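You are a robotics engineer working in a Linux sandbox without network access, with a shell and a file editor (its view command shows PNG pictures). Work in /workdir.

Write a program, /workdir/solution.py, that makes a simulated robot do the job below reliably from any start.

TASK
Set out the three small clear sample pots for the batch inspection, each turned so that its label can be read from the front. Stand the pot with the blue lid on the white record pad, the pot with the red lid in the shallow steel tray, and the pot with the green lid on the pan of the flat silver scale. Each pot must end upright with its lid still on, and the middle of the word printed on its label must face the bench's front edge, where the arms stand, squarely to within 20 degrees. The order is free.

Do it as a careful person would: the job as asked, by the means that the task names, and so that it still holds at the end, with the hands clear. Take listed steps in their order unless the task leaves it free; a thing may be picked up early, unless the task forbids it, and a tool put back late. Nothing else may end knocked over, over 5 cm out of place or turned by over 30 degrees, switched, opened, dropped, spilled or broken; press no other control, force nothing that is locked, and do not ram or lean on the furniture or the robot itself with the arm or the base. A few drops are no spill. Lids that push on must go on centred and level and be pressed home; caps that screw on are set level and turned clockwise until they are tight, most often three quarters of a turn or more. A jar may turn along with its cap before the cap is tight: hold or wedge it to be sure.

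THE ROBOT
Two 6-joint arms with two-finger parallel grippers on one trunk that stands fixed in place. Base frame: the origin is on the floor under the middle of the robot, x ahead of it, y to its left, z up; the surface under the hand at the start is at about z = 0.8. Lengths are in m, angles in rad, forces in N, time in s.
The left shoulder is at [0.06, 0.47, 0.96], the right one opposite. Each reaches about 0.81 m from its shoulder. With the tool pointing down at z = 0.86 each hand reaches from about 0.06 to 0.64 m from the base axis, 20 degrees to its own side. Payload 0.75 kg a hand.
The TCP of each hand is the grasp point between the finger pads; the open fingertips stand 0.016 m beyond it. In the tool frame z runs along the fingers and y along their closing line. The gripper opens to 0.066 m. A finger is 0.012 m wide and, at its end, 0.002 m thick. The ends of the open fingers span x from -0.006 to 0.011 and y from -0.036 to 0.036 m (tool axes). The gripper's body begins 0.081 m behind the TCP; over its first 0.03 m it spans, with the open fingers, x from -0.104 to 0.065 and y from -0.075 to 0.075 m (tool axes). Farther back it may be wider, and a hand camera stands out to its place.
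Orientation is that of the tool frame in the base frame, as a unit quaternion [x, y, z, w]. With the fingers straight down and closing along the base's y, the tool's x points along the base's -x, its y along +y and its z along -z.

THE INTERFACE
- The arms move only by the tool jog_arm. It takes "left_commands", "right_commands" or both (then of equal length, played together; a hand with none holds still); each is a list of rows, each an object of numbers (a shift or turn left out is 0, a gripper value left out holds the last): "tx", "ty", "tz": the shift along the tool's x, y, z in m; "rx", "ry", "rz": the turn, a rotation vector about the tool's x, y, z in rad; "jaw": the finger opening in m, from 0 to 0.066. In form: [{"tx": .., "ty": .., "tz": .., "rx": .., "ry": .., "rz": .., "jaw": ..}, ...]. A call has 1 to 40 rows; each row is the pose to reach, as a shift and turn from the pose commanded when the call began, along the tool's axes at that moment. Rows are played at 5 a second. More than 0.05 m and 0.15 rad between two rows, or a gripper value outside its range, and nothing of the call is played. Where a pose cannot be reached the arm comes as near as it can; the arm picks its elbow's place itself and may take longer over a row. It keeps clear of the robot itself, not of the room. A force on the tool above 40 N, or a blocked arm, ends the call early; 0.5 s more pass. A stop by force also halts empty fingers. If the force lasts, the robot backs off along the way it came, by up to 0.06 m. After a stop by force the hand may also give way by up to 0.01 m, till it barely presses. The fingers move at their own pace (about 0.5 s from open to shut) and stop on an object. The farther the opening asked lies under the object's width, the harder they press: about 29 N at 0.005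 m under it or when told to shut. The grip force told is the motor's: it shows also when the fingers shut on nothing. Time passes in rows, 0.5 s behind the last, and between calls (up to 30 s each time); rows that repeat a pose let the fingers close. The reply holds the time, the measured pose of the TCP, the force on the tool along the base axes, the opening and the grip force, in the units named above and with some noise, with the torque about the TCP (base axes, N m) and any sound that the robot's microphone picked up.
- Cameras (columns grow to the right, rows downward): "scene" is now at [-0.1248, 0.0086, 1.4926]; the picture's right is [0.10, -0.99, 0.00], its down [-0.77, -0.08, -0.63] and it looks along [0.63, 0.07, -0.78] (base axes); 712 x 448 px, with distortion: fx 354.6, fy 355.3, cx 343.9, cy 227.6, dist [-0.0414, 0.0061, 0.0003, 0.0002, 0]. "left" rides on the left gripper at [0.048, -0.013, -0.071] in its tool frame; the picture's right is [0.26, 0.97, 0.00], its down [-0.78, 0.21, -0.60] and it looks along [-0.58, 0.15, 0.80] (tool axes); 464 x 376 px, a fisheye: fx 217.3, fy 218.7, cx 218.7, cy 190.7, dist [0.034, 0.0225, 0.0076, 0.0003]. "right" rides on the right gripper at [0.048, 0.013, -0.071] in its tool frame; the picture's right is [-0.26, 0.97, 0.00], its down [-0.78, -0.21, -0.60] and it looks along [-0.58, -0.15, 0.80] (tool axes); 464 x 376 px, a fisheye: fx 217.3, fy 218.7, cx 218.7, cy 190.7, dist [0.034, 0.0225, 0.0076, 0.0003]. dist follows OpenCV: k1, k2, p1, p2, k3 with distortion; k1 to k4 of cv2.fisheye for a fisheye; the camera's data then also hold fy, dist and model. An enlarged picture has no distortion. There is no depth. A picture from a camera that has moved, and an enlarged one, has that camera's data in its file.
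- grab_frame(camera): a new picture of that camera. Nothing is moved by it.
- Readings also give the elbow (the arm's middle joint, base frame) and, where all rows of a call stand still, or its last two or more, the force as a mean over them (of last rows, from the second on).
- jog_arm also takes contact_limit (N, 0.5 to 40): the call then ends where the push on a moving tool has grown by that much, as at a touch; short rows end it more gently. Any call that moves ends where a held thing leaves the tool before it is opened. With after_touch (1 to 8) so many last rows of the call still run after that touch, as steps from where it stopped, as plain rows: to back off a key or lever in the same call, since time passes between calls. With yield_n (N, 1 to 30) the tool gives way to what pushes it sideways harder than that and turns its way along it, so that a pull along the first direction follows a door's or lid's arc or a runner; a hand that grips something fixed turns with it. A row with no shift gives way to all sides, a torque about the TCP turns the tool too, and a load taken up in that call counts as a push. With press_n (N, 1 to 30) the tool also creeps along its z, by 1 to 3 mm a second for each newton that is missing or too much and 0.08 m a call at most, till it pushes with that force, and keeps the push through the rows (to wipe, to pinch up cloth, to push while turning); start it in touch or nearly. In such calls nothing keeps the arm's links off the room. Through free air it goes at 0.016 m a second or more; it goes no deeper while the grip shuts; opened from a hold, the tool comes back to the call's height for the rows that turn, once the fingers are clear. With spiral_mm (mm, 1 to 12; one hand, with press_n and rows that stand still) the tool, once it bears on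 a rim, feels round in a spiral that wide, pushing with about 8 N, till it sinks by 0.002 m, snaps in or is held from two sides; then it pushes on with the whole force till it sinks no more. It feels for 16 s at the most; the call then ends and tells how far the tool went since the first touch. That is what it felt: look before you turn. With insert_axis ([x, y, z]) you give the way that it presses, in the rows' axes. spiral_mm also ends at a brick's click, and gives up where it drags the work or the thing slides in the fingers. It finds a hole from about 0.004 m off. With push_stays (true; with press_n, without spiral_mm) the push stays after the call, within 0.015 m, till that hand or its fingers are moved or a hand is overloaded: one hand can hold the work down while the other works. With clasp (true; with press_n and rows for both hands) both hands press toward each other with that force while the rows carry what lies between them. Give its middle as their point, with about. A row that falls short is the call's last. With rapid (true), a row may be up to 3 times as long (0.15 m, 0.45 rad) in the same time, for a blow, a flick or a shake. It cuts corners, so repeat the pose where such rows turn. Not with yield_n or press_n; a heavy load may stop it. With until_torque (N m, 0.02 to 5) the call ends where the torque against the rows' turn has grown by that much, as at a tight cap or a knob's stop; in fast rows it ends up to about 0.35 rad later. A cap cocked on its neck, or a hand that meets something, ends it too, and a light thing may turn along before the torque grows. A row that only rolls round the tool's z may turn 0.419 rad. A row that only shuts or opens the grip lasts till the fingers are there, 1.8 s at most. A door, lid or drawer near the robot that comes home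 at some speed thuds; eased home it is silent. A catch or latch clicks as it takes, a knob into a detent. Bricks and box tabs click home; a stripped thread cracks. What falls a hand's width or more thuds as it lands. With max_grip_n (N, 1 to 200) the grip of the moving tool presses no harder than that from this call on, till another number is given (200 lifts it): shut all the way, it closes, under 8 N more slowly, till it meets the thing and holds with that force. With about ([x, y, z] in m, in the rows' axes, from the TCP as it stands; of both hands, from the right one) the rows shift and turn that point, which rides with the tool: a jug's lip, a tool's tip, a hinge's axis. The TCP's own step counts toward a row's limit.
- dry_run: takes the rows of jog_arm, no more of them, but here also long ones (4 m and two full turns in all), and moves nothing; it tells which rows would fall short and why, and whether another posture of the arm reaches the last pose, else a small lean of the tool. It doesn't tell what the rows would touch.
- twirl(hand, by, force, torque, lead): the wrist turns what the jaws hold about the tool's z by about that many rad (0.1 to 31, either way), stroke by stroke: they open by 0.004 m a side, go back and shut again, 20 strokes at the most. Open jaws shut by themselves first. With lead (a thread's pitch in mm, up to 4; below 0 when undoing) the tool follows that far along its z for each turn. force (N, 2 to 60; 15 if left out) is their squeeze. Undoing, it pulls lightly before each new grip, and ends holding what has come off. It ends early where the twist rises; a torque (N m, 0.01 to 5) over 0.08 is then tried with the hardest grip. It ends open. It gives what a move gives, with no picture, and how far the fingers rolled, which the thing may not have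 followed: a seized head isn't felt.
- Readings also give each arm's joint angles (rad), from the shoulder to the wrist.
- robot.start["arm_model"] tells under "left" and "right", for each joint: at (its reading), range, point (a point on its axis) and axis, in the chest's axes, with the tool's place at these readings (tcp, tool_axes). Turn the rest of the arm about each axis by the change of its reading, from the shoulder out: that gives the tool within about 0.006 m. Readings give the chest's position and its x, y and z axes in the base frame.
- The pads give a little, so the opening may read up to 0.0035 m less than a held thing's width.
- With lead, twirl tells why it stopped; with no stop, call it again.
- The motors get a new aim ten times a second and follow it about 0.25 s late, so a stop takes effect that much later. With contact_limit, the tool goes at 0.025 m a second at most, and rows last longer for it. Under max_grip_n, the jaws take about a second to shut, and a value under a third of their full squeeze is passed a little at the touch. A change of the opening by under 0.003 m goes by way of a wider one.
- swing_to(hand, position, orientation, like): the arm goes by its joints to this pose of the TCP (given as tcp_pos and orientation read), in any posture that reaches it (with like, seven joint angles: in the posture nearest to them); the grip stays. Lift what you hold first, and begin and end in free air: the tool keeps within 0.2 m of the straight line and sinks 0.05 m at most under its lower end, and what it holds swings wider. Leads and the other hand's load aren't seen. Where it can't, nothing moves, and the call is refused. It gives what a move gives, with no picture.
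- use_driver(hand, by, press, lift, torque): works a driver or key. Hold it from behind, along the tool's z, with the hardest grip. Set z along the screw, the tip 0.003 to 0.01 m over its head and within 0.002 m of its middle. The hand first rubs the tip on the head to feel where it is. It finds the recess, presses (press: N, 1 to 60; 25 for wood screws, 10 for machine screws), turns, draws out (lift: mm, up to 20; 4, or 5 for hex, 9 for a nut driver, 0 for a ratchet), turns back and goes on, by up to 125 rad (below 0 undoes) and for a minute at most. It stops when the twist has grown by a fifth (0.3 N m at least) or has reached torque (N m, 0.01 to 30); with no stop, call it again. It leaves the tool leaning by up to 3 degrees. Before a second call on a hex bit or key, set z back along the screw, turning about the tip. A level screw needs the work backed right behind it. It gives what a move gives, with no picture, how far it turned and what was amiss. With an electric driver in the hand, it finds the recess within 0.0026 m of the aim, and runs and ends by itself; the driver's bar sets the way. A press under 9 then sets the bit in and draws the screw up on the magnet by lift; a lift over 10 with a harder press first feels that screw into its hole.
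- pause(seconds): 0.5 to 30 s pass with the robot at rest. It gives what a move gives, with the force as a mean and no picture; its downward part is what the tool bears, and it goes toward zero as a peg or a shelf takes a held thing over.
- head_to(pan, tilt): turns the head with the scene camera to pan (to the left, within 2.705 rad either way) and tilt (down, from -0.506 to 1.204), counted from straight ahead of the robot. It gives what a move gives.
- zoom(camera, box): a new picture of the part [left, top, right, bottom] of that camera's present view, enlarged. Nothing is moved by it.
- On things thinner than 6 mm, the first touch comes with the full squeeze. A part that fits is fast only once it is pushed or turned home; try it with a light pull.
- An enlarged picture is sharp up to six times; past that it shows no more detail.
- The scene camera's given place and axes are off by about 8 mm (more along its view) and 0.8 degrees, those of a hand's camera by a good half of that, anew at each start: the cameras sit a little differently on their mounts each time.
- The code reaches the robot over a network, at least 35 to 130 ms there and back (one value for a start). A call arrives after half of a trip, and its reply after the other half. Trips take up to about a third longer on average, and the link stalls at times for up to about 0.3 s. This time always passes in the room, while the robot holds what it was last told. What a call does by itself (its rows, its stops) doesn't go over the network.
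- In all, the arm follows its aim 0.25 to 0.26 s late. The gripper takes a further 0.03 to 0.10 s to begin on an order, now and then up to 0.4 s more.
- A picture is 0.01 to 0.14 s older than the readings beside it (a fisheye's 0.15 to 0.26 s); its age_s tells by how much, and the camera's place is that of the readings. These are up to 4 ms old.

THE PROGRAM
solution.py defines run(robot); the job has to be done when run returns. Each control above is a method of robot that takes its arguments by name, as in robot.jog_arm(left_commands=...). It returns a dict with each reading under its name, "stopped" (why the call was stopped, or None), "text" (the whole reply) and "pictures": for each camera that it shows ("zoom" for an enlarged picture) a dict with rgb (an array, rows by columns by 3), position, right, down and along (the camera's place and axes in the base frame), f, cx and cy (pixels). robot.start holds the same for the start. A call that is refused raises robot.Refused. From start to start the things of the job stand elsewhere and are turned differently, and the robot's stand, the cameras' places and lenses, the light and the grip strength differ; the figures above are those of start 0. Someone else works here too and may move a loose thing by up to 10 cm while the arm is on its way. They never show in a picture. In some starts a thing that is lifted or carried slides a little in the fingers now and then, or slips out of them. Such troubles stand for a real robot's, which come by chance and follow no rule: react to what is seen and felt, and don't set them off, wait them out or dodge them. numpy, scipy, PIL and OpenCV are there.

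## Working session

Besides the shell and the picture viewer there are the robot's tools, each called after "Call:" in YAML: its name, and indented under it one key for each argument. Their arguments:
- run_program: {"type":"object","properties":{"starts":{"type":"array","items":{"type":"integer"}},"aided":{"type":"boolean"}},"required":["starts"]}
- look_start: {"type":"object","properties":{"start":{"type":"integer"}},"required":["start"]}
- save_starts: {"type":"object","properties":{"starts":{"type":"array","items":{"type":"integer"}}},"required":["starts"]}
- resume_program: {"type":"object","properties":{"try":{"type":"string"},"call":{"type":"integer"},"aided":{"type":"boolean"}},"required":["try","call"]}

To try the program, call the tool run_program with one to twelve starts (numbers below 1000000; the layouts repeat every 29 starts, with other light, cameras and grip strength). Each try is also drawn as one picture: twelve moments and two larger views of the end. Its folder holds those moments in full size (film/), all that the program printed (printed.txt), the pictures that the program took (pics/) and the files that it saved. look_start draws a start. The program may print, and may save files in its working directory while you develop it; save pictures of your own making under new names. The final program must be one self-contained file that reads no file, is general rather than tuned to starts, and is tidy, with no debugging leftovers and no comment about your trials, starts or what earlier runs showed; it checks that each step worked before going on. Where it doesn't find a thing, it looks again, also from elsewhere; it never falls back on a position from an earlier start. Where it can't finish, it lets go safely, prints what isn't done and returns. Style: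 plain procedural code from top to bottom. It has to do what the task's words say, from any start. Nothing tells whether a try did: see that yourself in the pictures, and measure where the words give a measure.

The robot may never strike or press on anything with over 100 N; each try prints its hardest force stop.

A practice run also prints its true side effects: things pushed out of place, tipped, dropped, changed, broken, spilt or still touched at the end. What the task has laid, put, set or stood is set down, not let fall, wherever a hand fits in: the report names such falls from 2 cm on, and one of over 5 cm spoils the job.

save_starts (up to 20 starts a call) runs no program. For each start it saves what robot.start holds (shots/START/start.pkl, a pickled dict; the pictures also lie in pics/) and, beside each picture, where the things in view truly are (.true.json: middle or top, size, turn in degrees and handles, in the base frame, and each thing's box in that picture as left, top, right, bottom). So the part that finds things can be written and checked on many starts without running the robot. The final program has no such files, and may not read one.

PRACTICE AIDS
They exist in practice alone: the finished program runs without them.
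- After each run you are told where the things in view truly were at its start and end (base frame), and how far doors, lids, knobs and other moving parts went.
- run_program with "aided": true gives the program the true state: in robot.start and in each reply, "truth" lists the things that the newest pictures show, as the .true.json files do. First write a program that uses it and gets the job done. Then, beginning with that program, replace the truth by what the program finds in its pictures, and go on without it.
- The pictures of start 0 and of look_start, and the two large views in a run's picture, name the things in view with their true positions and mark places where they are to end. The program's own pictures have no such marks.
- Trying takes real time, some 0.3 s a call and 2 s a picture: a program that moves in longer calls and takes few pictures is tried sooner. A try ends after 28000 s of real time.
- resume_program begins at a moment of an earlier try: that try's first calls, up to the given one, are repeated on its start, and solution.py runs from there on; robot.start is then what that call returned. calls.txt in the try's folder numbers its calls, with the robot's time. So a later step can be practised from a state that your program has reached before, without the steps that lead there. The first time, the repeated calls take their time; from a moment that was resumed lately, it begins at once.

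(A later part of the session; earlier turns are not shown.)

Call:
run_program:
  starts: [300,301,302,303,304,305,306,307,308,309,310,311]

```text
start 300: the program ran to its end; ended at 182 s after 134 calls; force stops 0; side effects: none; picture: runs/012_start300/film.png
truly, at the start (base frame, m): retain pot middle [0.48, 0.15, 0.841], turned -35.0 degrees; batch record pad middle [0.338, 0.12, 0.804], turned 101.0 degrees; reject pot middle [0.52, -0.04, 0.841], turned -145.0 degrees; steel tray middle [0.358, -0.098, 0.809], turned -5.0 degrees; quality sample pot middle [0.575, -0.157, 0.841], turned -35.0 degrees; check scale pan top [0.388, -0.26, 0.818], turned -90.0 degrees; blue pot lid middle [0.48, 0.15, 0.879], turned -35.0 degrees; red pot lid middle [0.52, -0.04, 0.879], turned -145.0 degrees; check scale middle [0.37, -0.26, 0.809], turned -90.0 degrees; check scale tare button middle [0.284, -0.315, 0.819], slid to -0.0 (shut 0.0, open 0.002); green capped syringe middle [0.575, 0.17, 0.837], turned -90.0 degrees; grey capped syringe middle [0.575, 0.195, 0.837], turned -90.0 degrees; blue sample rack middle [0.575, 0.22, 0.817], turned -90.0 degrees; green pot lid middle [0.575, -0.157, 0.879], turned -35.0 degrees
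truly, at the end (base frame, m): retain pot middle [0.34, 0.122, 0.849], turned -88.0 degrees; batch record pad middle [0.338, 0.119, 0.804], turned 101.0 degrees; reject pot middle [0.353, -0.094, 0.845], turned -89.0 degrees; steel tray middle [0.358, -0.098, 0.809], turned -5.0 degrees; quality sample pot middle [0.39, -0.256, 0.859], turned -89.0 degrees; check scale pan top [0.388, -0.26, 0.818], turned -90.0 degrees; row lifter switch middle [0.312, -0.695, 0.888], turned to 45.0 degrees (shut -45.0, open 45.0); check scale tare button middle [0.284, -0.315, 0.819], slid to -0.0 (shut 0.0, open 0.002); green pot lid middle [0.39, -0.256, 0.897], turned -89.0 degrees; red emergency stop button middle [0.407, -0.695, 0.907], slid to 0.0 (shut 0.0, open 0.007); check scale middle [0.37, -0.26, 0.809], turned -90.0 degrees; nest stops switch middle [0.312, -0.785, 0.888], turned to -45.0 degrees (shut -45.0, open 45.0); pre-inked stamp middle [0.435, 0.67, 0.833], turned -84.0 degrees; green start button middle [0.53, 0.618, 0.86], slid to -0.0 (shut 0.0, open 0.004); blue reset button middle [0.405, -0.785, 0.885], slid to -0.0 (shut 0.0, open 0.004); blue pot lid middle [0.34, 0.122, 0.887], turned -88.0 degrees
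truly, parts that move: check scale tare button slides from 0 (shut) to 2 (open) mm: -0 at the start, -0 to -0 on the way, -0 at the end; leak tester lid turns from 0 (shut) to 105 (open) degrees: -0 at the start, -0 to -0 on the way, -0 at the end; row lifter switch turns from -45 (shut) to 45 (open) degrees: 45 at the start, 45 to 45 on the way, 45 at the end; red emergency stop button slides from 0 (shut) to 7 (open) mm: 0 at the start, 0 to 0 on the way, 0 at the end; nest stops switch turns from -45 (shut) to 45 (open) degrees: -45 at the start, -45 to -45 on the way, -45 at the end; blue reset button slides from 0 (shut) to 4 (open) mm: -0 at the start, -0 to -0 on the way, -0 at the end; green start button slides from 0 (shut) to 4 (open) mm: -0 at the start, -0 to -0 on the way, -0 at the end
transfers: 3

start 301: the program ran to its end; ended at 173 s after 131 calls; force stops 0; side effects: none; picture: runs/012_start301/film.png
truly, at the start (base frame, m): retain pot middle [0.53, 0.15, 0.841], turned -35.0 degrees; batch record pad middle [0.333, 0.14, 0.804], turned -95.0 degrees; reject pot middle [0.57, -0.04, 0.841], turned -145.0 degrees; steel tray middle [0.383, -0.042, 0.809], turned 175.0 degrees; quality sample pot middle [0.625, -0.157, 0.841], turned -35.0 degrees; check scale pan top [0.438, -0.26, 0.818], turned -90.0 degrees; pre-inked stamp middle [0.485, 0.67, 0.833], turned -84.0 degrees; check scale middle [0.42, -0.26, 0.809], turned -90.0 degrees; check scale tare button middle [0.334, -0.315, 0.819], slid to -0.0 (shut 0.0, open 0.002); green start button middle [0.58, 0.618, 0.86], slid to -0.0 (shut 0.0, open 0.004); leak tester lid middle [0.626, 0.69, 0.914], turned to -0.0 degrees (shut 0.0, open 105.0); red pot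 lid middle [0.57, -0.04, 0.879], turned -145.0 degrees; top left drawer middle [0.443, 0.737, 0.668], slid to 0.0 (shut 0.0, open 0.36); green pot lid middle [0.625, -0.157, 0.879], turned -35.0 degrees; blue pot lid middle [0.53, 0.15, 0.879], turned -35.0 degrees; sponge middle [0.68, 0.83, 0.816]
truly, at the end (base frame, m): retain pot middle [0.334, 0.139, 0.849], turned -89.0 degrees; batch record pad middle [0.333, 0.14, 0.804], turned -95.0 degrees; reject pot middle [0.383, -0.044, 0.845], turned -91.0 degrees; steel tray middle [0.383, -0.042, 0.809], turned 175.0 degrees; quality sample pot middle [0.437, -0.257, 0.859], turned -89.0 degrees; check scale pan top [0.438, -0.26, 0.818], turned -90.0 degrees; row lifter switch middle [0.362, -0.695, 0.888], turned to 45.0 degrees (shut -45.0, open 45.0); check scale tare button middle [0.334, -0.315, 0.819], slid to -0.0 (shut 0.0, open 0.002); green pot lid middle [0.437, -0.257, 0.897], turned -89.0 degrees; red emergency stop button middle [0.457, -0.695, 0.907], slid to 0.0 (shut 0.0, open 0.007); check scale middle [0.42, -0.26, 0.809], turned -90.0 degrees; nest stops switch middle [0.362, -0.785, 0.888], turned to -45.0 degrees (shut -45.0, open 45.0); blue pot lid middle [0.334, 0.139, 0.887], turned -89.0 degrees; pre-inked stamp middle [0.485, 0.67, 0.833], turned -84.0 degrees; green start button middle [0.58, 0.618, 0.86], slid to -0.0 (shut 0.0, open 0.004)
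truly, parts that move: check scale tare button slides from 0 (shut) to 2 (open) mm: -0 at the start, -0 to -0 on the way, -0 at the end; green start button slides from 0 (shut) to 4 (open) mm: -0 at the start, -0 to -0 on the way, -0 at the end; leak tester lid turns from 0 (shut) to 105 (open) degrees: -0 at the start, -0 to -0 on the way, -0 at the end; top left drawer slides from 0 (shut) to 360 (open) mm: 0 at the start, 0 to 0 on the way, 0 at the end; row lifter switch turns from -45 (shut) to 45 (open) degrees: 45 at the start, 45 to 45 on the way, 45 at the end; red emergency stop button slides from 0 (shut) to 7 (open) mm: 0 at the start, 0 to 0 on the way, 0 at the end; nest stops switch turns from -45 (shut) to 45 (open) degrees: -45 at the start, -45 to -45 on the way, -45 at the end; blue reset button slides from 0 (shut) to 4 (open) mm: -0 at the start, -0 to -0 on the way, -0 at the end
transfers: 3

start 302: the program ran to its end; ended at 165 s after 125 calls; force stops 0; side effects: none; picture: runs/012_start302/film.png
truly, at the start (base frame, m): retain pot middle [0.53, 0.2, 0.841], turned -35.0 degrees; batch record pad middle [0.321, 0.205, 0.804], turned -94.0 degrees; reject pot middle [0.57, 0.01, 0.841], turned -145.0 degrees; steel tray middle [0.355, -0.011, 0.809], turned 118.0 degrees; quality sample pot middle [0.625, -0.107, 0.841], turned -35.0 degrees; check scale pan top [0.438, -0.21, 0.818], turned -90.0 degrees; blue pot lid middle [0.53, 0.2, 0.879], turned -35.0 degrees; red pot lid middle [0.57, 0.01, 0.879], turned -145.0 degrees; green capped syringe middle [0.625, 0.22, 0.837], turned -90.0 degrees; grey capped syringe middle [0.625, 0.245, 0.837], turned -90.0 degrees; check scale tare button middle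 [0.334, -0.265, 0.819], slid to -0.0 (shut 0.0, open 0.002); check scale middle [0.42, -0.21, 0.809], turned -90.0 degrees; blue sample rack middle [0.625, 0.27, 0.817], turned -90.0 degrees; green pot lid middle [0.625, -0.107, 0.879], turned -35.0 degrees
truly, at the end (base frame, m): retain pot middle [0.32, 0.202, 0.849], turned -89.0 degrees; batch record pad middle [0.321, 0.205, 0.804], turned -94.0 degrees; reject pot middle [0.341, -0.008, 0.845], turned -87.0 degrees; steel tray middle [0.355, -0.011, 0.809], turned 118.0 degrees; quality sample pot middle [0.436, -0.21, 0.859], turned -90.0 degrees; check scale pan top [0.438, -0.21, 0.818], turned -90.0 degrees; row lifter switch middle [0.362, -0.645, 0.888], turned to 45.0 degrees (shut -45.0, open 45.0); red emergency stop button middle [0.457, -0.645, 0.907], slid to 0.0 (shut 0.0, open 0.007); blue pot lid middle [0.32, 0.202, 0.887], turned -89.0 degrees; check scale tare button middle [0.334, -0.265, 0.819], slid to -0.0 (shut 0.0, open 0.002); nest stops switch middle [0.362, -0.735, 0.888], turned to -45.0 degrees (shut -45.0, open 45.0); green pot lid middle [0.436, -0.21, 0.897], turned -90.0 degrees; blue reset button middle [0.455, -0.735, 0.885], slid to -0.0 (shut 0.0, open 0.004); check scale middle [0.42, -0.21, 0.809], turned -90.0 degrees; front belt switch middle [0.362, -0.825, 0.888], turned to 0.0 degrees (shut -50.0, open 50.0); pre-inked stamp middle [0.485, 0.72, 0.833], turned -84.0 degrees
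truly, parts that move: check scale tare button slides from 0 (shut) to 2 (open) mm: -0 at the start, -0 to -0 on the way, -0 at the end; green start button slides from 0 (shut) to 4 (open) mm: -0 at the start, -0 to -0 on the way, -0 at the end; row lifter switch turns from -45 (shut) to 45 (open) degrees: 45 at the start, 45 to 45 on the way, 45 at the end; red emergency stop button slides from 0 (shut) to 7 (open) mm: 0 at the start, 0 to 0 on the way, 0 at the end; nest stops switch turns from -45 (shut) to 45 (open) degrees: -45 at the start, -45 to -45 on the way, -45 at the end; front belt switch turns from -50 (shut) to 50 (open) degrees: 0 at the start, 0 to 0 on the way, 0 at the end; blue reset button slides from 0 (shut) to 4 (open) mm: -0 at the start, -0 to -0 on the way, -0 at the end; front conveyor belt slides from -1 (shut) to 1 (open) mm: 0 at the start, 0 to 0 on the way, 0 at the end
transfers: 3

start 303: the program ran to its end; ended at 159 s after 121 calls; force stops 0; side effects: none; picture: runs/012_start303/film.png
truly, at the start (base frame, m): retain pot middle [0.48, 0.15, 0.841], turned -35.0 degrees; batch record pad middle [0.363, 0.249, 0.804], turned -87.0 degrees; reject pot middle [0.52, -0.04, 0.841], turned -145.0 degrees; steel tray middle [0.343, -0.058, 0.809], turned 76.0 degrees; quality sample pot middle [0.575, -0.157, 0.841], turned -35.0 degrees; check scale pan top [0.388, -0.26, 0.818], turned -90.0 degrees; blue pot lid middle [0.48, 0.15, 0.879], turned -35.0 degrees; check scale middle [0.37, -0.26, 0.809], turned -90.0 degrees; check scale tare button middle [0.284, -0.315, 0.819], slid to -0.0 (shut 0.0, open 0.002); red pot lid middle [0.52, -0.04, 0.879], turned -145.0 degrees; green pot lid middle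 [0.575, -0.157, 0.879], turned -35.0 degrees; green capped syringe middle [0.575, 0.17, 0.837], turned -90.0 degrees; grey capped syringe middle [0.575, 0.195, 0.837], turned -90.0 degrees; blue sample rack middle [0.575, 0.22, 0.817], turned -90.0 degrees
truly, at the end (base frame, m): retain pot middle [0.365, 0.251, 0.849], turned -91.0 degrees; batch record pad middle [0.364, 0.247, 0.804], turned -87.0 degrees; reject pot middle [0.338, -0.056, 0.845], turned -90.0 degrees; steel tray middle [0.343, -0.058, 0.809], turned 76.0 degrees; quality sample pot middle [0.383, -0.259, 0.859], turned -92.0 degrees; check scale pan top [0.388, -0.26, 0.818], turned -90.0 degrees; green pot lid middle [0.383, -0.259, 0.897], turned -92.0 degrees; check scale tare button middle [0.284, -0.315, 0.819], slid to -0.0 (shut 0.0, open 0.002); row lifter switch middle [0.312, -0.695, 0.888], turned to 45.0 degrees (shut -45.0, open 45.0); blue pot lid middle [0.365, 0.251, 0.887], turned -91.0 degrees; red emergency stop button middle [0.407, -0.695, 0.907], slid to 0.0 (shut 0.0, open 0.007); check scale middle [0.37, -0.26, 0.809], turned -90.0 degrees; pre-inked stamp middle [0.435, 0.67, 0.833], turned -84.0 degrees; nest stops switch middle [0.312, -0.785, 0.888], turned to -45.0 degrees (shut -45.0, open 45.0); green start button middle [0.53, 0.618, 0.86], slid to -0.0 (shut 0.0, open 0.004); blue reset button middle [0.405, -0.785, 0.885], slid to -0.0 (shut 0.0, open 0.004)
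truly, parts that move: check scale tare button slides from 0 (shut) to 2 (open) mm: -0 at the start, -0 to -0 on the way, -0 at the end; green start button slides from 0 (shut) to 4 (open) mm: -0 at the start, -0 to -0 on the way, -0 at the end; leak tester lid turns from 0 (shut) to 105 (open) degrees: -0 at the start, -0 to -0 on the way, -0 at the end; row lifter switch turns from -45 (shut) to 45 (open) degrees: 45 at the start, 45 to 45 on the way, 45 at the end; red emergency stop button slides from 0 (shut) to 7 (open) mm: 0 at the start, 0 to 0 on the way, 0 at the end; nest stops switch turns from -45 (shut) to 45 (open) degrees: -45 at the start, -45 to -45 on the way, -45 at the end; blue reset button slides from 0 (shut) to 4 (open) mm: -0 at the start, -0 to -0 on the way, -0 at the end
transfers: 3

start 304: the program ran to its end; ended at 166 s after 117 calls; force stops 0; side effects: none; picture: runs/012_start304/film.png
truly, at the start (base frame, m): retain pot middle [0.48, 0.15, 0.841], turned -35.0 degrees; batch record pad middle [0.409, 0.291, 0.804], turned 35.0 degrees; reject pot middle [0.52, -0.04, 0.841], turned -145.0 degrees; steel tray middle [0.299, -0.067, 0.809], turned -5.0 degrees; quality sample pot middle [0.575, -0.157, 0.841], turned -35.0 degrees; check scale pan top [0.388, -0.26, 0.818], turned -90.0 degrees; blue pot lid middle [0.48, 0.15, 0.879], turned -35.0 degrees; check scale middle [0.37, -0.26, 0.809], turned -90.0 degrees; check scale tare button middle [0.284, -0.315, 0.819], slid to -0.0 (shut 0.0, open 0.002); green pot lid middle [0.575, -0.157, 0.879], turned -35.0 degrees; red pot lid middle [0.52, -0.04, 0.879], turned -145.0 degrees; green capped syringe middle [0.575, 0.17, 0.837], turned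 -90.0 degrees; grey capped syringe middle [0.575, 0.195, 0.837], turned -90.0 degrees; blue sample rack middle [0.575, 0.22, 0.817], turned -90.0 degrees
truly, at the end (base frame, m): retain pot middle [0.411, 0.295, 0.849], turned -90.0 degrees; batch record pad middle [0.41, 0.29, 0.804], turned 36.0 degrees; reject pot middle [0.301, -0.073, 0.845], turned -91.0 degrees; steel tray middle [0.299, -0.067, 0.809], turned -5.0 degrees; quality sample pot middle [0.392, -0.253, 0.859], turned -90.0 degrees; check scale pan top [0.388, -0.26, 0.818], turned -90.0 degrees; row lifter switch middle [0.312, -0.695, 0.888], turned to 45.0 degrees (shut -45.0, open 45.0); check scale tare button middle [0.284, -0.315, 0.819], slid to -0.0 (shut 0.0, open 0.002); blue pot lid middle [0.411, 0.295, 0.887], turned -90.0 degrees; green pot lid middle [0.392, -0.253, 0.897], turned -90.0 degrees; red emergency stop button middle [0.407, -0.695, 0.907], slid to 0.0 (shut 0.0, open 0.007); check scale middle [0.37, -0.26, 0.809], turned -90.0 degrees; nest stops switch middle [0.312, -0.785, 0.888], turned to -45.0 degrees (shut -45.0, open 45.0); pre-inked stamp middle [0.435, 0.67, 0.833], turned -84.0 degrees; green start button middle [0.53, 0.618, 0.86], slid to -0.0 (shut 0.0, open 0.004); blue reset button middle [0.405, -0.785, 0.885], slid to -0.0 (shut 0.0, open 0.004)
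truly, parts that move: check scale tare button slides from 0 (shut) to 2 (open) mm: -0 at the start, -0 to -0 on the way, -0 at the end; green start button slides from 0 (shut) to 4 (open) mm: -0 at the start, -0 to -0 on the way, -0 at the end; leak tester lid turns from 0 (shut) to 105 (open) degrees: -0 at the start, -0 to -0 on the way, -0 at the end; row lifter switch turns from -45 (shut) to 45 (open) degrees: 45 at the start, 45 to 45 on the way, 45 at the end; red emergency stop button slides from 0 (shut) to 7 (open) mm: 0 at the start, 0 to 0 on the way, 0 at the end; blue reset button slides from 0 (shut) to 4 (open) mm: -0 at the start, -0 to -0 on the way, -0 at the end; nest stops switch turns from -45 (shut) to 45 (open) degrees: -45 at the start, -45 to -45 on the way, -45 at the end; front conveyor belt slides from -1 (shut) to 1 (open) mm: 0 at the start, 0 to 0 on the way, 0 at the end
transfers: 3

start 305: the program ran to its end; ended at 169 s after 125 calls; force stops 0; side effects: none; picture: runs/012_start305/film.png
truly, at the start (base frame, m): retain pot middle [0.48, 0.1, 0.841], turned -35.0 degrees; batch record pad middle [0.369, 0.23, 0.804], turned 166.0 degrees; reject pot middle [0.52, -0.09, 0.841], turned -145.0 degrees; steel tray middle [0.319, -0.106, 0.809], turned 83.0 degrees; quality sample pot middle [0.575, -0.207, 0.841], turned -35.0 degrees; check scale pan top [0.388, -0.31, 0.818], turned -90.0 degrees; blue pot lid middle [0.48, 0.1, 0.879], turned -35.0 degrees; check scale middle [0.37, -0.31, 0.809], turned -90.0 degrees; red pot lid middle [0.52, -0.09, 0.879], turned -145.0 degrees; check scale tare button middle [0.284, -0.365, 0.819], slid to -0.0 (shut 0.0, open 0.002); green pot lid middle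 [0.575, -0.207, 0.879], turned -35.0 degrees; green capped syringe middle [0.575, 0.12, 0.837], turned -90.0 degrees; grey capped syringe middle [0.575, 0.145, 0.837], turned -90.0 degrees; blue sample rack middle [0.575, 0.17, 0.817], turned -90.0 degrees; syringe middle [0.733, 0.102, 0.884], turned -90.0 degrees; syringe middle [0.733, -0.277, 0.884], turned -90.0 degrees
truly, at the end (base frame, m): retain pot middle [0.377, 0.232, 0.849], turned -90.0 degrees; batch record pad middle [0.37, 0.229, 0.804], turned 166.0 degrees; reject pot middle [0.315, -0.104, 0.845], turned -91.0 degrees; steel tray middle [0.319, -0.106, 0.809], turned 83.0 degrees; quality sample pot middle [0.386, -0.307, 0.859], turned -91.0 degrees; check scale pan top [0.388, -0.31, 0.818], turned -90.0 degrees; green pot lid middle [0.386, -0.307, 0.897], turned -91.0 degrees; check scale tare button middle [0.284, -0.365, 0.819], slid to -0.0 (shut 0.0, open 0.002); blue pot lid middle [0.377, 0.232, 0.887], turned -90.0 degrees; check scale middle [0.37, -0.31, 0.809], turned -90.0 degrees; row lifter switch middle [0.312, -0.745, 0.888], turned to 45.0 degrees (shut -45.0, open 45.0); pre-inked stamp middle [0.435, 0.62, 0.833], turned -84.0 degrees; red emergency stop button middle [0.407, -0.745, 0.907], slid to 0.0 (shut 0.0, open 0.007); green start button middle [0.53, 0.568, 0.86], slid to -0.0 (shut 0.0, open 0.004); leak tester lid middle [0.576, 0.64, 0.914], turned to -0.0 degrees (shut 0.0, open 105.0); red pot lid middle [0.315, -0.104, 0.883], turned -91.0 degrees
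truly, parts that move: check scale tare button slides from 0 (shut) to 2 (open) mm: -0 at the start, -0 to -0 on the way, -0 at the end; green start button slides from 0 (shut) to 4 (open) mm: -0 at the start, -0 to -0 on the way, -0 at the end; row lifter switch turns from -45 (shut) to 45 (open) degrees: 45 at the start, 45 to 45 on the way, 45 at the end; red emergency stop button slides from 0 (shut) to 7 (open) mm: 0 at the start, 0 to 0 on the way, 0 at the end; nest stops switch turns from -45 (shut) to 45 (open) degrees: -45 at the start, -45 to -45 on the way, -45 at the end; blue reset button slides from 0 (shut) to 4 (open) mm: -0 at the start, -0 to -0 on the way, -0 at the end; leak tester lid turns from 0 (shut) to 105 (open) degrees: -0 at the start, -0 to -0 on the way, -0 at the end; front conveyor belt slides from -1 (shut) to 1 (open) mm: 0 at the start, 0 to 0 on the way, 0 at the end
transfers: 3

start 306: the program ran to its end; ended at 168 s after 125 calls; force stops 0; side effects: none; picture: runs/012_start306/film.png
truly, at the start (base frame, m): retain pot middle [0.48, 0.1, 0.841], turned -35.0 degrees; batch record pad middle [0.308, 0.082, 0.804], turned -100.0 degrees; reject pot middle [0.52, -0.09, 0.841], turned -145.0 degrees; steel tray middle [0.32, -0.107, 0.809], turned -159.0 degrees; quality sample pot middle [0.575, -0.207, 0.841], turned -35.0 degrees; check scale pan top [0.388, -0.31, 0.818], turned -90.0 degrees; blue pot lid middle [0.48, 0.1, 0.879], turned -35.0 degrees; check scale middle [0.37, -0.31, 0.809], turned -90.0 degrees; check scale tare button middle [0.284, -0.365, 0.819], slid to -0.0 (shut 0.0, open 0.002); green pot lid middle [0.575, -0.207, 0.879], turned -35.0 degrees; red pot lid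 middle [0.52, -0.09, 0.879], turned -145.0 degrees; green capped syringe middle [0.575, 0.12, 0.837], turned -90.0 degrees; grey capped syringe middle [0.575, 0.145, 0.837], turned -90.0 degrees; blue sample rack middle [0.575, 0.17, 0.817], turned -90.0 degrees
truly, at the end (base frame, m): retain pot middle [0.308, 0.077, 0.849], turned -92.0 degrees; batch record pad middle [0.308, 0.082, 0.804], turned -100.0 degrees; reject pot middle [0.331, -0.108, 0.845], turned -87.0 degrees; steel tray middle [0.32, -0.107, 0.809], turned -159.0 degrees; quality sample pot middle [0.386, -0.312, 0.859], turned -91.0 degrees; check scale pan top [0.388, -0.31, 0.818], turned -90.0 degrees; green pot lid middle [0.386, -0.312, 0.897], turned -91.0 degrees; check scale tare button middle [0.284, -0.365, 0.819], slid to -0.0 (shut 0.0, open 0.002); check scale middle [0.37, -0.31, 0.809], turned -90.0 degrees; row lifter switch middle [0.312, -0.745, 0.888], turned to 45.0 degrees (shut -45.0, open 45.0); pre-inked stamp middle [0.435, 0.62, 0.833], turned -84.0 degrees; red emergency stop button middle [0.407, -0.745, 0.907], slid to 0.0 (shut 0.0, open 0.007); green start button middle [0.53, 0.568, 0.86], slid to -0.0 (shut 0.0, open 0.004); leak tester lid middle [0.576, 0.64, 0.914], turned to -0.0 degrees (shut 0.0, open 105.0); nest stops switch middle [0.312, -0.835, 0.888], turned to -45.0 degrees (shut -45.0, open 45.0); red pot lid middle [0.331, -0.108, 0.883], turned -87.0 degrees
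truly, parts that move: check scale tare button slides from 0 (shut) to 2 (open) mm: -0 at the start, -0 to -0 on the way, -0 at the end; green start button slides from 0 (shut) to 4 (open) mm: -0 at the start, -0 to -0 on the way, -0 at the end; leak tester lid turns from 0 (shut) to 105 (open) degrees: -0 at the start, -0 to -0 on the way, -0 at the end; row lifter switch turns from -45 (shut) to 45 (open) degrees: 45 at the start, 45 to 45 on the way, 45 at the end; red emergency stop button slides from 0 (shut) to 7 (open) mm: 0 at the start, 0 to 0 on the way, 0 at the end; nest stops switch turns from -45 (shut) to 45 (open) degrees: -45 at the start, -45 to -45 on the way, -45 at the end; blue reset button slides from 0 (shut) to 4 (open) mm: -0 at the start, -0 to -0 on the way, -0 at the end
transfers: 3

start 307: the program ran to its end; ended at 171 s after 124 calls; force stops 0; side effects: none; picture: runs/012_start307/film.png
truly, at the start (base frame, m): retain pot middle [0.48, 0.15, 0.841], turned -35.0 degrees; batch record pad middle [0.283, 0.263, 0.804], turned 48.0 degrees; reject pot middle [0.52, -0.04, 0.841], turned -145.0 degrees; steel tray middle [0.285, -0.059, 0.809], turned -91.0 degrees; quality sample pot middle [0.575, -0.157, 0.841], turned -35.0 degrees; check scale pan top [0.388, -0.26, 0.818], turned -90.0 degrees; blue pot lid middle [0.48, 0.15, 0.879], turned -35.0 degrees; red pot lid middle [0.52, -0.04, 0.879], turned -145.0 degrees; green capped syringe middle [0.575, 0.17, 0.837], turned -90.0 degrees; grey capped syringe middle [0.575, 0.195, 0.837], turned -90.0 degrees; check scale middle [0.37, -0.26, 0.809], turned -90.0 degrees; blue sample rack middle [0.575, 0.22, 0.817], turned -90.0 degrees; check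 scale tare button middle [0.284, -0.315, 0.819], slid to -0.0 (shut 0.0, open 0.002); green pot lid middle [0.575, -0.157, 0.879], turned -35.0 degrees
truly, at the end (base frame, m): retain pot middle [0.28, 0.267, 0.849], turned -89.0 degrees; batch record pad middle [0.283, 0.263, 0.804], turned 48.0 degrees; reject pot middle [0.288, -0.062, 0.845], turned -90.0 degrees; steel tray middle [0.285, -0.059, 0.809], turned -91.0 degrees; quality sample pot middle [0.387, -0.258, 0.859], turned -89.0 degrees; check scale pan top [0.388, -0.26, 0.818], turned -90.0 degrees; blue pot lid middle [0.28, 0.267, 0.887], turned -89.0 degrees; row lifter switch middle [0.312, -0.695, 0.888], turned to 45.0 degrees (shut -45.0, open 45.0); check scale tare button middle [0.284, -0.315, 0.819], slid to -0.0 (shut 0.0, open 0.002); green pot lid middle [0.387, -0.258, 0.897], turned -89.0 degrees; red emergency stop button middle [0.407, -0.695, 0.907], slid to 0.0 (shut 0.0, open 0.007); check scale middle [0.37, -0.26, 0.809], turned -90.0 degrees; nest stops switch middle [0.312, -0.785, 0.888], turned to -45.0 degrees (shut -45.0, open 45.0); pre-inked stamp middle [0.435, 0.67, 0.833], turned -84.0 degrees; green start button middle [0.53, 0.618, 0.86], slid to -0.0 (shut 0.0, open 0.004); blue reset button middle [0.405, -0.785, 0.885], slid to -0.0 (shut 0.0, open 0.004)
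truly, parts that move: check scale tare button slides from 0 (shut) to 2 (open) mm: -0 at the start, -0 to -0 on the way, -0 at the end; green start button slides from 0 (shut) to 4 (open) mm: -0 at the start, -0 to -0 on the way, -0 at the end; leak tester lid turns from 0 (shut) to 105 (open) degrees: -0 at the start, -0 to -0 on the way, -0 at the end; row lifter switch turns from -45 (shut) to 45 (open) degrees: 45 at the start, 45 to 45 on the way, 45 at the end; red emergency stop button slides from 0 (shut) to 7 (open) mm: 0 at the start, 0 to 0 on the way, 0 at the end; nest stops switch turns from -45 (shut) to 45 (open) degrees: -45 at the start, -45 to -45 on the way, -45 at the end; blue reset button slides from 0 (shut) to 4 (open) mm: -0 at the start, -0 to -0 on the way, -0 at the end; front conveyor belt slides from -1 (shut) to 1 (open) mm: 0 at the start, 0 to 0 on the way, 0 at the end
transfers: 3

start 308: the program ran to its end; ended at 182 s after 129 calls; force stops 0; side effects: none; picture: runs/012_start308/film.png
truly, at the start (base frame, m): retain pot middle [0.53, 0.15, 0.841], turned -35.0 degrees; batch record pad middle [0.393, 0.28, 0.804], turned -167.0 degrees; reject pot middle [0.57, -0.04, 0.841], turned -145.0 degrees; steel tray middle [0.399, 0.016, 0.809], turned -76.0 degrees; quality sample pot middle [0.625, -0.157, 0.841], turned -35.0 degrees; check scale pan top [0.438, -0.26, 0.818], turned -90.0 degrees; blue pot lid middle [0.53, 0.15, 0.879], turned -35.0 degrees; red pot lid middle [0.57, -0.04, 0.879], turned -145.0 degrees; check scale tare button middle [0.334, -0.315, 0.819], slid to -0.0 (shut 0.0, open 0.002); check scale middle [0.42, -0.26, 0.809], turned -90.0 degrees; green capped syringe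 middle [0.625, 0.17, 0.837], turned -90.0 degrees; grey capped syringe middle [0.625, 0.195, 0.837], turned -90.0 degrees; blue sample rack middle [0.625, 0.22, 0.817], turned -90.0 degrees; green pot lid middle [0.625, -0.157, 0.879], turned -35.0 degrees
truly, at the end (base frame, m): retain pot middle [0.392, 0.279, 0.849], turned -89.0 degrees; batch record pad middle [0.394, 0.279, 0.804], turned -167.0 degrees; reject pot middle [0.398, 0.016, 0.845], turned -90.0 degrees; steel tray middle [0.399, 0.016, 0.809], turned -77.0 degrees; quality sample pot middle [0.433, -0.257, 0.859], turned -90.0 degrees; check scale pan top [0.438, -0.26, 0.818], turned -90.0 degrees; blue pot lid middle [0.392, 0.279, 0.887], turned -89.0 degrees; row lifter switch middle [0.362, -0.695, 0.888], turned to 45.0 degrees (shut -45.0, open 45.0); check scale tare button middle [0.334, -0.315, 0.819], slid to -0.0 (shut 0.0, open 0.002); green pot lid middle [0.433, -0.257, 0.897], turned -90.0 degrees; red emergency stop button middle [0.457, -0.695, 0.907], slid to 0.0 (shut 0.0, open 0.007); nest stops switch middle [0.362, -0.785, 0.888], turned to -45.0 degrees (shut -45.0, open 45.0); check scale middle [0.42, -0.26, 0.809], turned -90.0 degrees; pre-inked stamp middle [0.485, 0.67, 0.833], turned -84.0 degrees; green start button middle [0.58, 0.618, 0.86], slid to -0.0 (shut 0.0, open 0.004)
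truly, parts that move: check scale tare button slides from 0 (shut) to 2 (open) mm: -0 at the start, -0 to -0 on the way, -0 at the end; row lifter switch turns from -45 (shut) to 45 (open) degrees: 45 at the start, 45 to 45 on the way, 45 at the end; nest stops switch turns from -45 (shut) to 45 (open) degrees: -45 at the start, -45 to -45 on the way, -45 at the end; red emergency stop button slides from 0 (shut) to 7 (open) mm: 0 at the start, 0 to 0 on the way, 0 at the end; green start button slides from 0 (shut) to 4 (open) mm: -0 at the start, -0 to -0 on the way, -0 at the end; front conveyor belt slides from -1 (shut) to 1 (open) mm: 0 at the start, 0 to 0 on the way, 0 at the end
transfers: 3

start 309: the program ran to its end; ended at 168 s after 136 calls; force stops 0; side effects: none; picture: runs/012_start309/film.png
truly, at the start (base frame, m): retain pot middle [0.48, 0.2, 0.841], turned -35.0 degrees; batch record pad middle [0.304, 0.199, 0.804], turned 13.0 degrees; reject pot middle [0.52, 0.01, 0.841], turned -145.0 degrees; steel tray middle [0.323, -0.026, 0.809], turned -165.0 degrees; quality sample pot middle [0.575, -0.107, 0.841], turned -35.0 degrees; check scale pan top [0.388, -0.21, 0.818], turned -90.0 degrees; blue pot lid middle [0.48, 0.2, 0.879], turned -35.0 degrees; red pot lid middle [0.52, 0.01, 0.879], turned -145.0 degrees; check scale middle [0.37, -0.21, 0.809], turned -90.0 degrees; green capped syringe middle [0.575, 0.22, 0.837], turned -90.0 degrees; grey capped syringe middle [0.575, 0.245, 0.837], turned -90.0 degrees; check scale tare button middle [0.284, -0.265, 0.819], slid to -0.0 (shut 0.0, open 0.002); blue sample rack middle [0.575, 0.27, 0.817], turned -90.0 degrees; green pot lid middle [0.575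, -0.107, 0.879], turned -35.0 degrees; front left syringe nest middle [0.826, 0.124, 0.906], turned -90.0 degrees
truly, at the end (base frame, m): retain pot middle [0.311, 0.198, 0.849], turned -90.0 degrees; batch record pad middle [0.305, 0.198, 0.804], turned 14.0 degrees; reject pot middle [0.319, -0.028, 0.845], turned -93.0 degrees; steel tray middle [0.323, -0.026, 0.809], turned -165.0 degrees; quality sample pot middle [0.388, -0.209, 0.859], turned -91.0 degrees; check scale pan top [0.388, -0.21, 0.818], turned -90.0 degrees; row lifter switch middle [0.312, -0.645, 0.888], turned to 45.0 degrees (shut -45.0, open 45.0); red emergency stop button middle [0.407, -0.645, 0.907], slid to 0.0 (shut 0.0, open 0.007); check scale tare button middle [0.284, -0.265, 0.819], slid to -0.0 (shut 0.0, open 0.002); nest stops switch middle [0.312, -0.735, 0.888], turned to -45.0 degrees (shut -45.0, open 45.0); green pot lid middle [0.388, -0.209, 0.897], turned -91.0 degrees; blue pot lid middle [0.311, 0.198, 0.887], turned -90.0 degrees; blue reset button middle [0.405, -0.735, 0.885], slid to -0.0 (shut 0.0, open 0.004); check scale middle [0.37, -0.21, 0.809], turned -90.0 degrees; pre-inked stamp middle [0.435, 0.72, 0.833], turned -84.0 degrees; green start button middle [0.53, 0.668, 0.86], slid to -0.0 (shut 0.0, open 0.004)
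truly, parts that move: check scale tare button slides from 0 (shut) to 2 (open) mm: -0 at the start, -0 to -0 on the way, -0 at the end; green start button slides from 0 (shut) to 4 (open) mm: -0 at the start, -0 to -0 on the way, -0 at the end; row lifter switch turns from -45 (shut) to 45 (open) degrees: 45 at the start, 45 to 45 on the way, 45 at the end; red emergency stop button slides from 0 (shut) to 7 (open) mm: 0 at the start, 0 to 0 on the way, 0 at the end; nest stops switch turns from -45 (shut) to 45 (open) degrees: -45 at the start, -45 to -45 on the way, -45 at the end; blue reset button slides from 0 (shut) to 4 (open) mm: -0 at the start, -0 to -0 on the way, -0 at the end; front belt switch turns from -50 (shut) to 50 (open) degrees: 0 at the start, 0 to 0 on the way, 0 at the end; front conveyor belt slides from -1 (shut) to 1 (open) mm: 0 at the start, 0 to 0 on the way, 0 at the end
transfers: 3

start 310: the program ran to its end; ended at 172 s after 122 calls; force stops 0; side effects: none; picture: runs/012_start310/film.png
truly, at the start (base frame, m): retain pot middle [0.53, 0.2, 0.841], turned -35.0 degrees; batch record pad middle [0.366, 0.226, 0.804], turned -28.0 degrees; reject pot middle [0.57, 0.01, 0.841], turned -145.0 degrees; steel tray middle [0.341, 0.049, 0.809], turned -177.0 degrees; quality sample pot middle [0.625, -0.107, 0.841], turned -35.0 degrees; check scale pan top [0.438, -0.21, 0.818], turned -90.0 degrees; blue pot lid middle [0.53, 0.2, 0.879], turned -35.0 degrees; check scale tare button middle [0.334, -0.265, 0.819], slid to -0.0 (shut 0.0, open 0.002); check scale middle [0.42, -0.21, 0.809], turned -90.0 degrees; red pot lid middle [0.57, 0.01, 0.879], turned -145.0 degrees; green pot lid middle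 [0.625, -0.107, 0.879], turned -35.0 degrees; green capped syringe middle [0.625, 0.22, 0.837], turned -90.0 degrees; grey capped syringe middle [0.625, 0.245, 0.837], turned -90.0 degrees; blue sample rack middle [0.625, 0.27, 0.817], turned -90.0 degrees
truly, at the end (base frame, m): retain pot middle [0.363, 0.228, 0.849], turned -89.0 degrees; batch record pad middle [0.366, 0.226, 0.804], turned -28.0 degrees; reject pot middle [0.34, 0.054, 0.845], turned -88.0 degrees; steel tray middle [0.341, 0.049, 0.809], turned -176.0 degrees; quality sample pot middle [0.443, -0.214, 0.859], turned -92.0 degrees; check scale pan top [0.438, -0.21, 0.818], turned -90.0 degrees; row lifter switch middle [0.362, -0.645, 0.888], turned to 45.0 degrees (shut -45.0, open 45.0); red emergency stop button middle [0.457, -0.645, 0.907], slid to 0.0 (shut 0.0, open 0.007); blue pot lid middle [0.363, 0.228, 0.887], turned -89.0 degrees; check scale tare button middle [0.334, -0.265, 0.819], slid to -0.0 (shut 0.0, open 0.002); nest stops switch middle [0.362, -0.735, 0.888], turned to -45.0 degrees (shut -45.0, open 45.0); green pot lid middle [0.443, -0.214, 0.897], turned -92.0 degrees; blue reset button middle [0.455, -0.735, 0.885], slid to -0.0 (shut 0.0, open 0.004); check scale middle [0.42, -0.21, 0.809], turned -90.0 degrees; front belt switch middle [0.362, -0.825, 0.888], turned to 0.0 degrees (shut -50.0, open 50.0); pre-inked stamp middle [0.485, 0.72, 0.833], turned -84.0 degrees
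truly, parts that move: check scale tare button slides from 0 (shut) to 2 (open) mm: -0 at the start, -0 to -0 on the way, -0 at the end; green start button slides from 0 (shut) to 4 (open) mm: -0 at the start, -0 to -0 on the way, -0 at the end; row lifter switch turns from -45 (shut) to 45 (open) degrees: 45 at the start, 45 to 45 on the way, 45 at the end; red emergency stop button slides from 0 (shut) to 7 (open) mm: 0 at the start, 0 to 0 on the way, 0 at the end; nest stops switch turns from -45 (shut) to 45 (open) degrees: -45 at the start, -45 to -45 on the way, -45 at the end; blue reset button slides from 0 (shut) to 4 (open) mm: -0 at the start, -0 to -0 on the way, -0 at the end; front belt switch turns from -50 (shut) to 50 (open) degrees: 0 at the start, 0 to 0 on the way, 0 at the end; front conveyor belt slides from -1 (shut) to 1 (open) mm: 0 at the start, 0 to 0 on the way, 0 at the end
transfers: 3

start 311: the program ran to its end; ended at 160 s after 119 calls; force stops 0; side effects: none; picture: runs/012_start311/film.png
truly, at the start (base frame, m): retain pot middle [0.48, 0.15, 0.841], turned -35.0 degrees; batch record pad middle [0.315, 0.22, 0.804], turned -74.0 degrees; reject pot middle [0.52, -0.04, 0.841], turned -145.0 degrees; steel tray middle [0.318, -0.009, 0.809], turned -80.0 degrees; quality sample pot middle [0.575, -0.157, 0.841], turned -35.0 degrees; check scale pan top [0.388, -0.26, 0.818], turned -90.0 degrees; pre-inked stamp middle [0.435, 0.67, 0.833], turned -84.0 degrees; green start button middle [0.53, 0.618, 0.86], slid to -0.0 (shut 0.0, open 0.004); leak tester lid middle [0.576, 0.69, 0.914], turned to -0.0 degrees (shut 0.0, open 105.0); red pot lid middle [0.52, -0.04, 0.879], turned -145.0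 degrees; check scale middle [0.37, -0.26, 0.809], turned -90.0 degrees; green pot lid middle [0.575, -0.157, 0.879], turned -35.0 degrees; check scale tare button middle [0.284, -0.315, 0.819], slid to -0.0 (shut 0.0, open 0.002); top left drawer middle [0.393, 0.737, 0.668], slid to 0.0 (shut 0.0, open 0.36); blue pot lid middle [0.48, 0.15, 0.879], turned -35.0 degrees; sponge middle [0.63, 0.83, 0.816]
truly, at the end (base frame, m): retain pot middle [0.318, 0.219, 0.849], turned -89.0 degrees; batch record pad middle [0.315, 0.22, 0.804], turned -74.0 degrees; reject pot middle [0.312, -0.008, 0.845], turned -90.0 degrees; steel tray middle [0.318, -0.009, 0.809], turned -81.0 degrees; quality sample pot middle [0.391, -0.258, 0.859], turned -91.0 degrees; check scale pan top [0.388, -0.26, 0.818], turned -90.0 degrees; row lifter switch middle [0.312, -0.695, 0.888], turned to 45.0 degrees (shut -45.0, open 45.0); check scale tare button middle [0.284, -0.315, 0.819], slid to -0.0 (shut 0.0, open 0.002); green pot lid middle [0.391, -0.258, 0.897], turned -91.0 degrees; blue pot lid middle [0.318, 0.219, 0.887], turned -89.0 degrees; red emergency stop button middle [0.407, -0.695, 0.907], slid to 0.0 (shut 0.0, open 0.007); check scale middle [0.37, -0.26, 0.809], turned -90.0 degrees; nest stops switch middle [0.312, -0.785, 0.888], turned to -45.0 degrees (shut -45.0, open 45.0); pre-inked stamp middle [0.435, 0.67, 0.833], turned -84.0 degrees; green start button middle [0.53, 0.618, 0.86], slid to -0.0 (shut 0.0, open 0.004); blue reset button middle [0.405, -0.785, 0.885], slid to -0.0 (shut 0.0, open 0.004)
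truly, parts that move: green start button slides from 0 (shut) to 4 (open) mm: -0 at the start, -0 to -0 on the way, -0 at the end; leak tester lid turns from 0 (shut) to 105 (open) degrees: -0 at the start, -0 to -0 on the way, -0 at the end; check scale tare button slides from 0 (shut) to 2 (open) mm: -0 at the start, -0 to -0 on the way, -0 at the end; top left drawer slides from 0 (shut) to 360 (open) mm: 0 at the start, 0 to 0 on the way, 0 at the end; row lifter switch turns from -45 (shut) to 45 (open) degrees: 45 at the start, 45 to 45 on the way, 45 at the end; red emergency stop button slides from 0 (shut) to 7 (open) mm: 0 at the start, 0 to 0 on the way, 0 at the end; nest stops switch turns from -45 (shut) to 45 (open) degrees: -45 at the start, -45 to -45 on the way, -45 at the end; blue reset button slides from 0 (shut) to 4 (open) mm: -0 at the start, -0 to -0 on the way, -0 at the end
transfers: 3
```

```bash
cd /workdir; python3 dev/rep.py runs/012_start3* | cut -c1-260; grep -n -A22 "plan_transfer red" runs/012_start302/trace.txt | cut -c1-200 | head -70
```

```text
012_start300 lid 0.85 near 0.82 -label 0.01 stripe 0.60 head2 
   [17] blue left L15 off[-4,20,-1] 16 17 16 down-1 
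   [56] red right L25 off[3,-4,2] 17 18 16 16 down-1 
   [94] green right L20 off[4,1,-1] 14 14 14 13 down+0
012_start301 lid 0.85 near 0.77 -label 0.03 stripe 0.55 head9 
   [18] blue left L15 off[11,3,-0] 15 15 14 15 down-2 
   [56] red right L35 off[-2,-8,-2] 16 17 16 15 down+8 
   [94] green right L30 off[1,5,-7] 17 17 16 16 down+0
012_start302 lid 0.80 near 0.72 -label 0.03 stripe 0.42 head-5 
   [17] blue left L15 off[-4,-18,4] 17 17 17 down-3 
   [51] red right L45 off[-6,6,12] 17 17 17 down-3 
   [85] green right L35 off[6,3,8] 16 16 15 16 down-8
012_start303 lid 0.83 near 0.80 -label 0.04 stripe 0.48 head-5 
   [17] blue left L15 off[-17,2,1] 16 16 17 down+2 
   [50] red right L25 off[4,2,2] 14 15 14 14 down-3 
   [88] green right L20 off[4,-0,-2] 16 16 16 down+3
012_start304 lid 0.84 near 0.80 -label 0.02 stripe 0.27 head8 
   [17] blue left L15 off[6,11,-1] 18 18 17 down+1 
   [50] red right L25 off[-1,-6,1] 14 15 15 down+3 
   [83] green right L20 off[2,2,-2] 15 15 15 down-1
012_start305 lid 0.85 near 0.83 -label 0.01 stripe 0.59 head-5 
   [17] blue left L15 off[-8,6,-3] 17 17 17 down+2 
   [50] red right L20 off[-2,-7,1] 16 17 16 16 down-2 
   [90] green right L15 off[-0,-1,-1] 16 16 15 down+0
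012_start306 lid 0.85 near 0.81 -label 0.04 stripe 0.50 head5 
   [17] blue left L15 off[5,-5,-2] 19 19 19 19 down-2 
   [55] red right L20 off[-7,-0,3] 14 14 14 down+2 
   [88] green right L15 off[-0,1,-0] 16 17 17 16 down-1
012_start307 lid 0.84 near 0.79 -label 0.03 stripe 0.33 head-6 
   [17] blue left L15 off[7,3,-1] 17 17 16 17 down+6 
   [52] red right L25 off[-1,-6,-2] 17 17 17 down+6 
   [86] green right L20 off[2,4,-6] 17 18 17 17 down+1
012_start308 lid 0.84 near 0.75 -label 0.04 stripe 0.57 head14 
   [17] blue left L15 off[21,8,-1] 17 17 17 17 down+0 
   [58] red right L35 off[2,-8,1] 16 16 16 down+6 
   [91] green right L30 off[4,4,-2] 17 18 17 17 down-3
012_start309 lid 0.81 near 0.73 -label 0.02 stripe 0.42 head-6 
   [18] blue left L15 off[-5,11,-6] 16 11 11 10 down+3 
   [57] red left L25 off[1,3,-7] 17 17 17 17 down+3 
   [98] green right L30 off[1,-10,-1] 16 16 16 16 down+6
012_start310 lid 0.81 near 0.74 -label 0.04 stripe 0.61 head23 
   [17] blue left L15 off[17,-2,4] 16 16 15 down-1 
   [51] red right L45 off[-6,5,8] 15 15 14 down-5 
   [88] green right L35 off[6,3,5] 17 17 17 down-1
012_start311 lid 0.82 near 0.79 -label 0.04 stripe 0.34 head4 
   [18] blue left L15 off[10,-7,1] 18 18 18 down-1 
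   [52] red right L25 off[-3,4,2] 16 15 15 down-1 
   [86] green right L20 off[3,1,-2] 17 17 16 down-0
63:[51] plan_transfer red right cost 0.52 az 43 -> 99 lean 45 detour [0 0 0]
64-[54] fit_fingers ([2 1 3] 0.524)
65-[54] fit_pot red near ([565 10 898] 0.988)
66-[54] approach [-6 6 12]
67-[56] fit_fingers ([2 1 3] 0.510)
68-[56] fit_pot red near ([567 11 895] 0.973)
69-[58] fit_fingers ([2 1 3] 0.573)
70-[58] fit_pot red near ([569 12 893] 0.904)
71-[59] grip_lid True gap 0.0487
72-[60] fit_pot red near ([569 11 893] 0.806)
73-[60] lid_in_hand [2 1 17] gap 0.0487
74-[62] fit_pot red near ([568 13 930] 0.830)
75-[62] lid_in_hand [2 2 17] gap 0.0487
76-[64] fit_pot red near ([349 -8 930] 0.835)
77-[64] lid_in_hand [-1 3 17] gap 0.0487
78-[65] fit_stripe ([350 -16 923] 0.418) off [-1 -1 0]
79-[66] fit_place tray range 8 [352 -15] 296 0.66
80-[66] fit_place tray range 110 [352 -15] 115 0.65
81-[66] line_up 0.879
82-[71] touch_down at -3.2 mm, lag [-6 -3] gap 0.0487
83-[79] fit_pot blue  ([324 206 886] 0.993)
84-[79] fit_pot red  ([341 -8 886] 0.958)
85-[79] fit_pot green  ([622 -107 886] 0.988)
```

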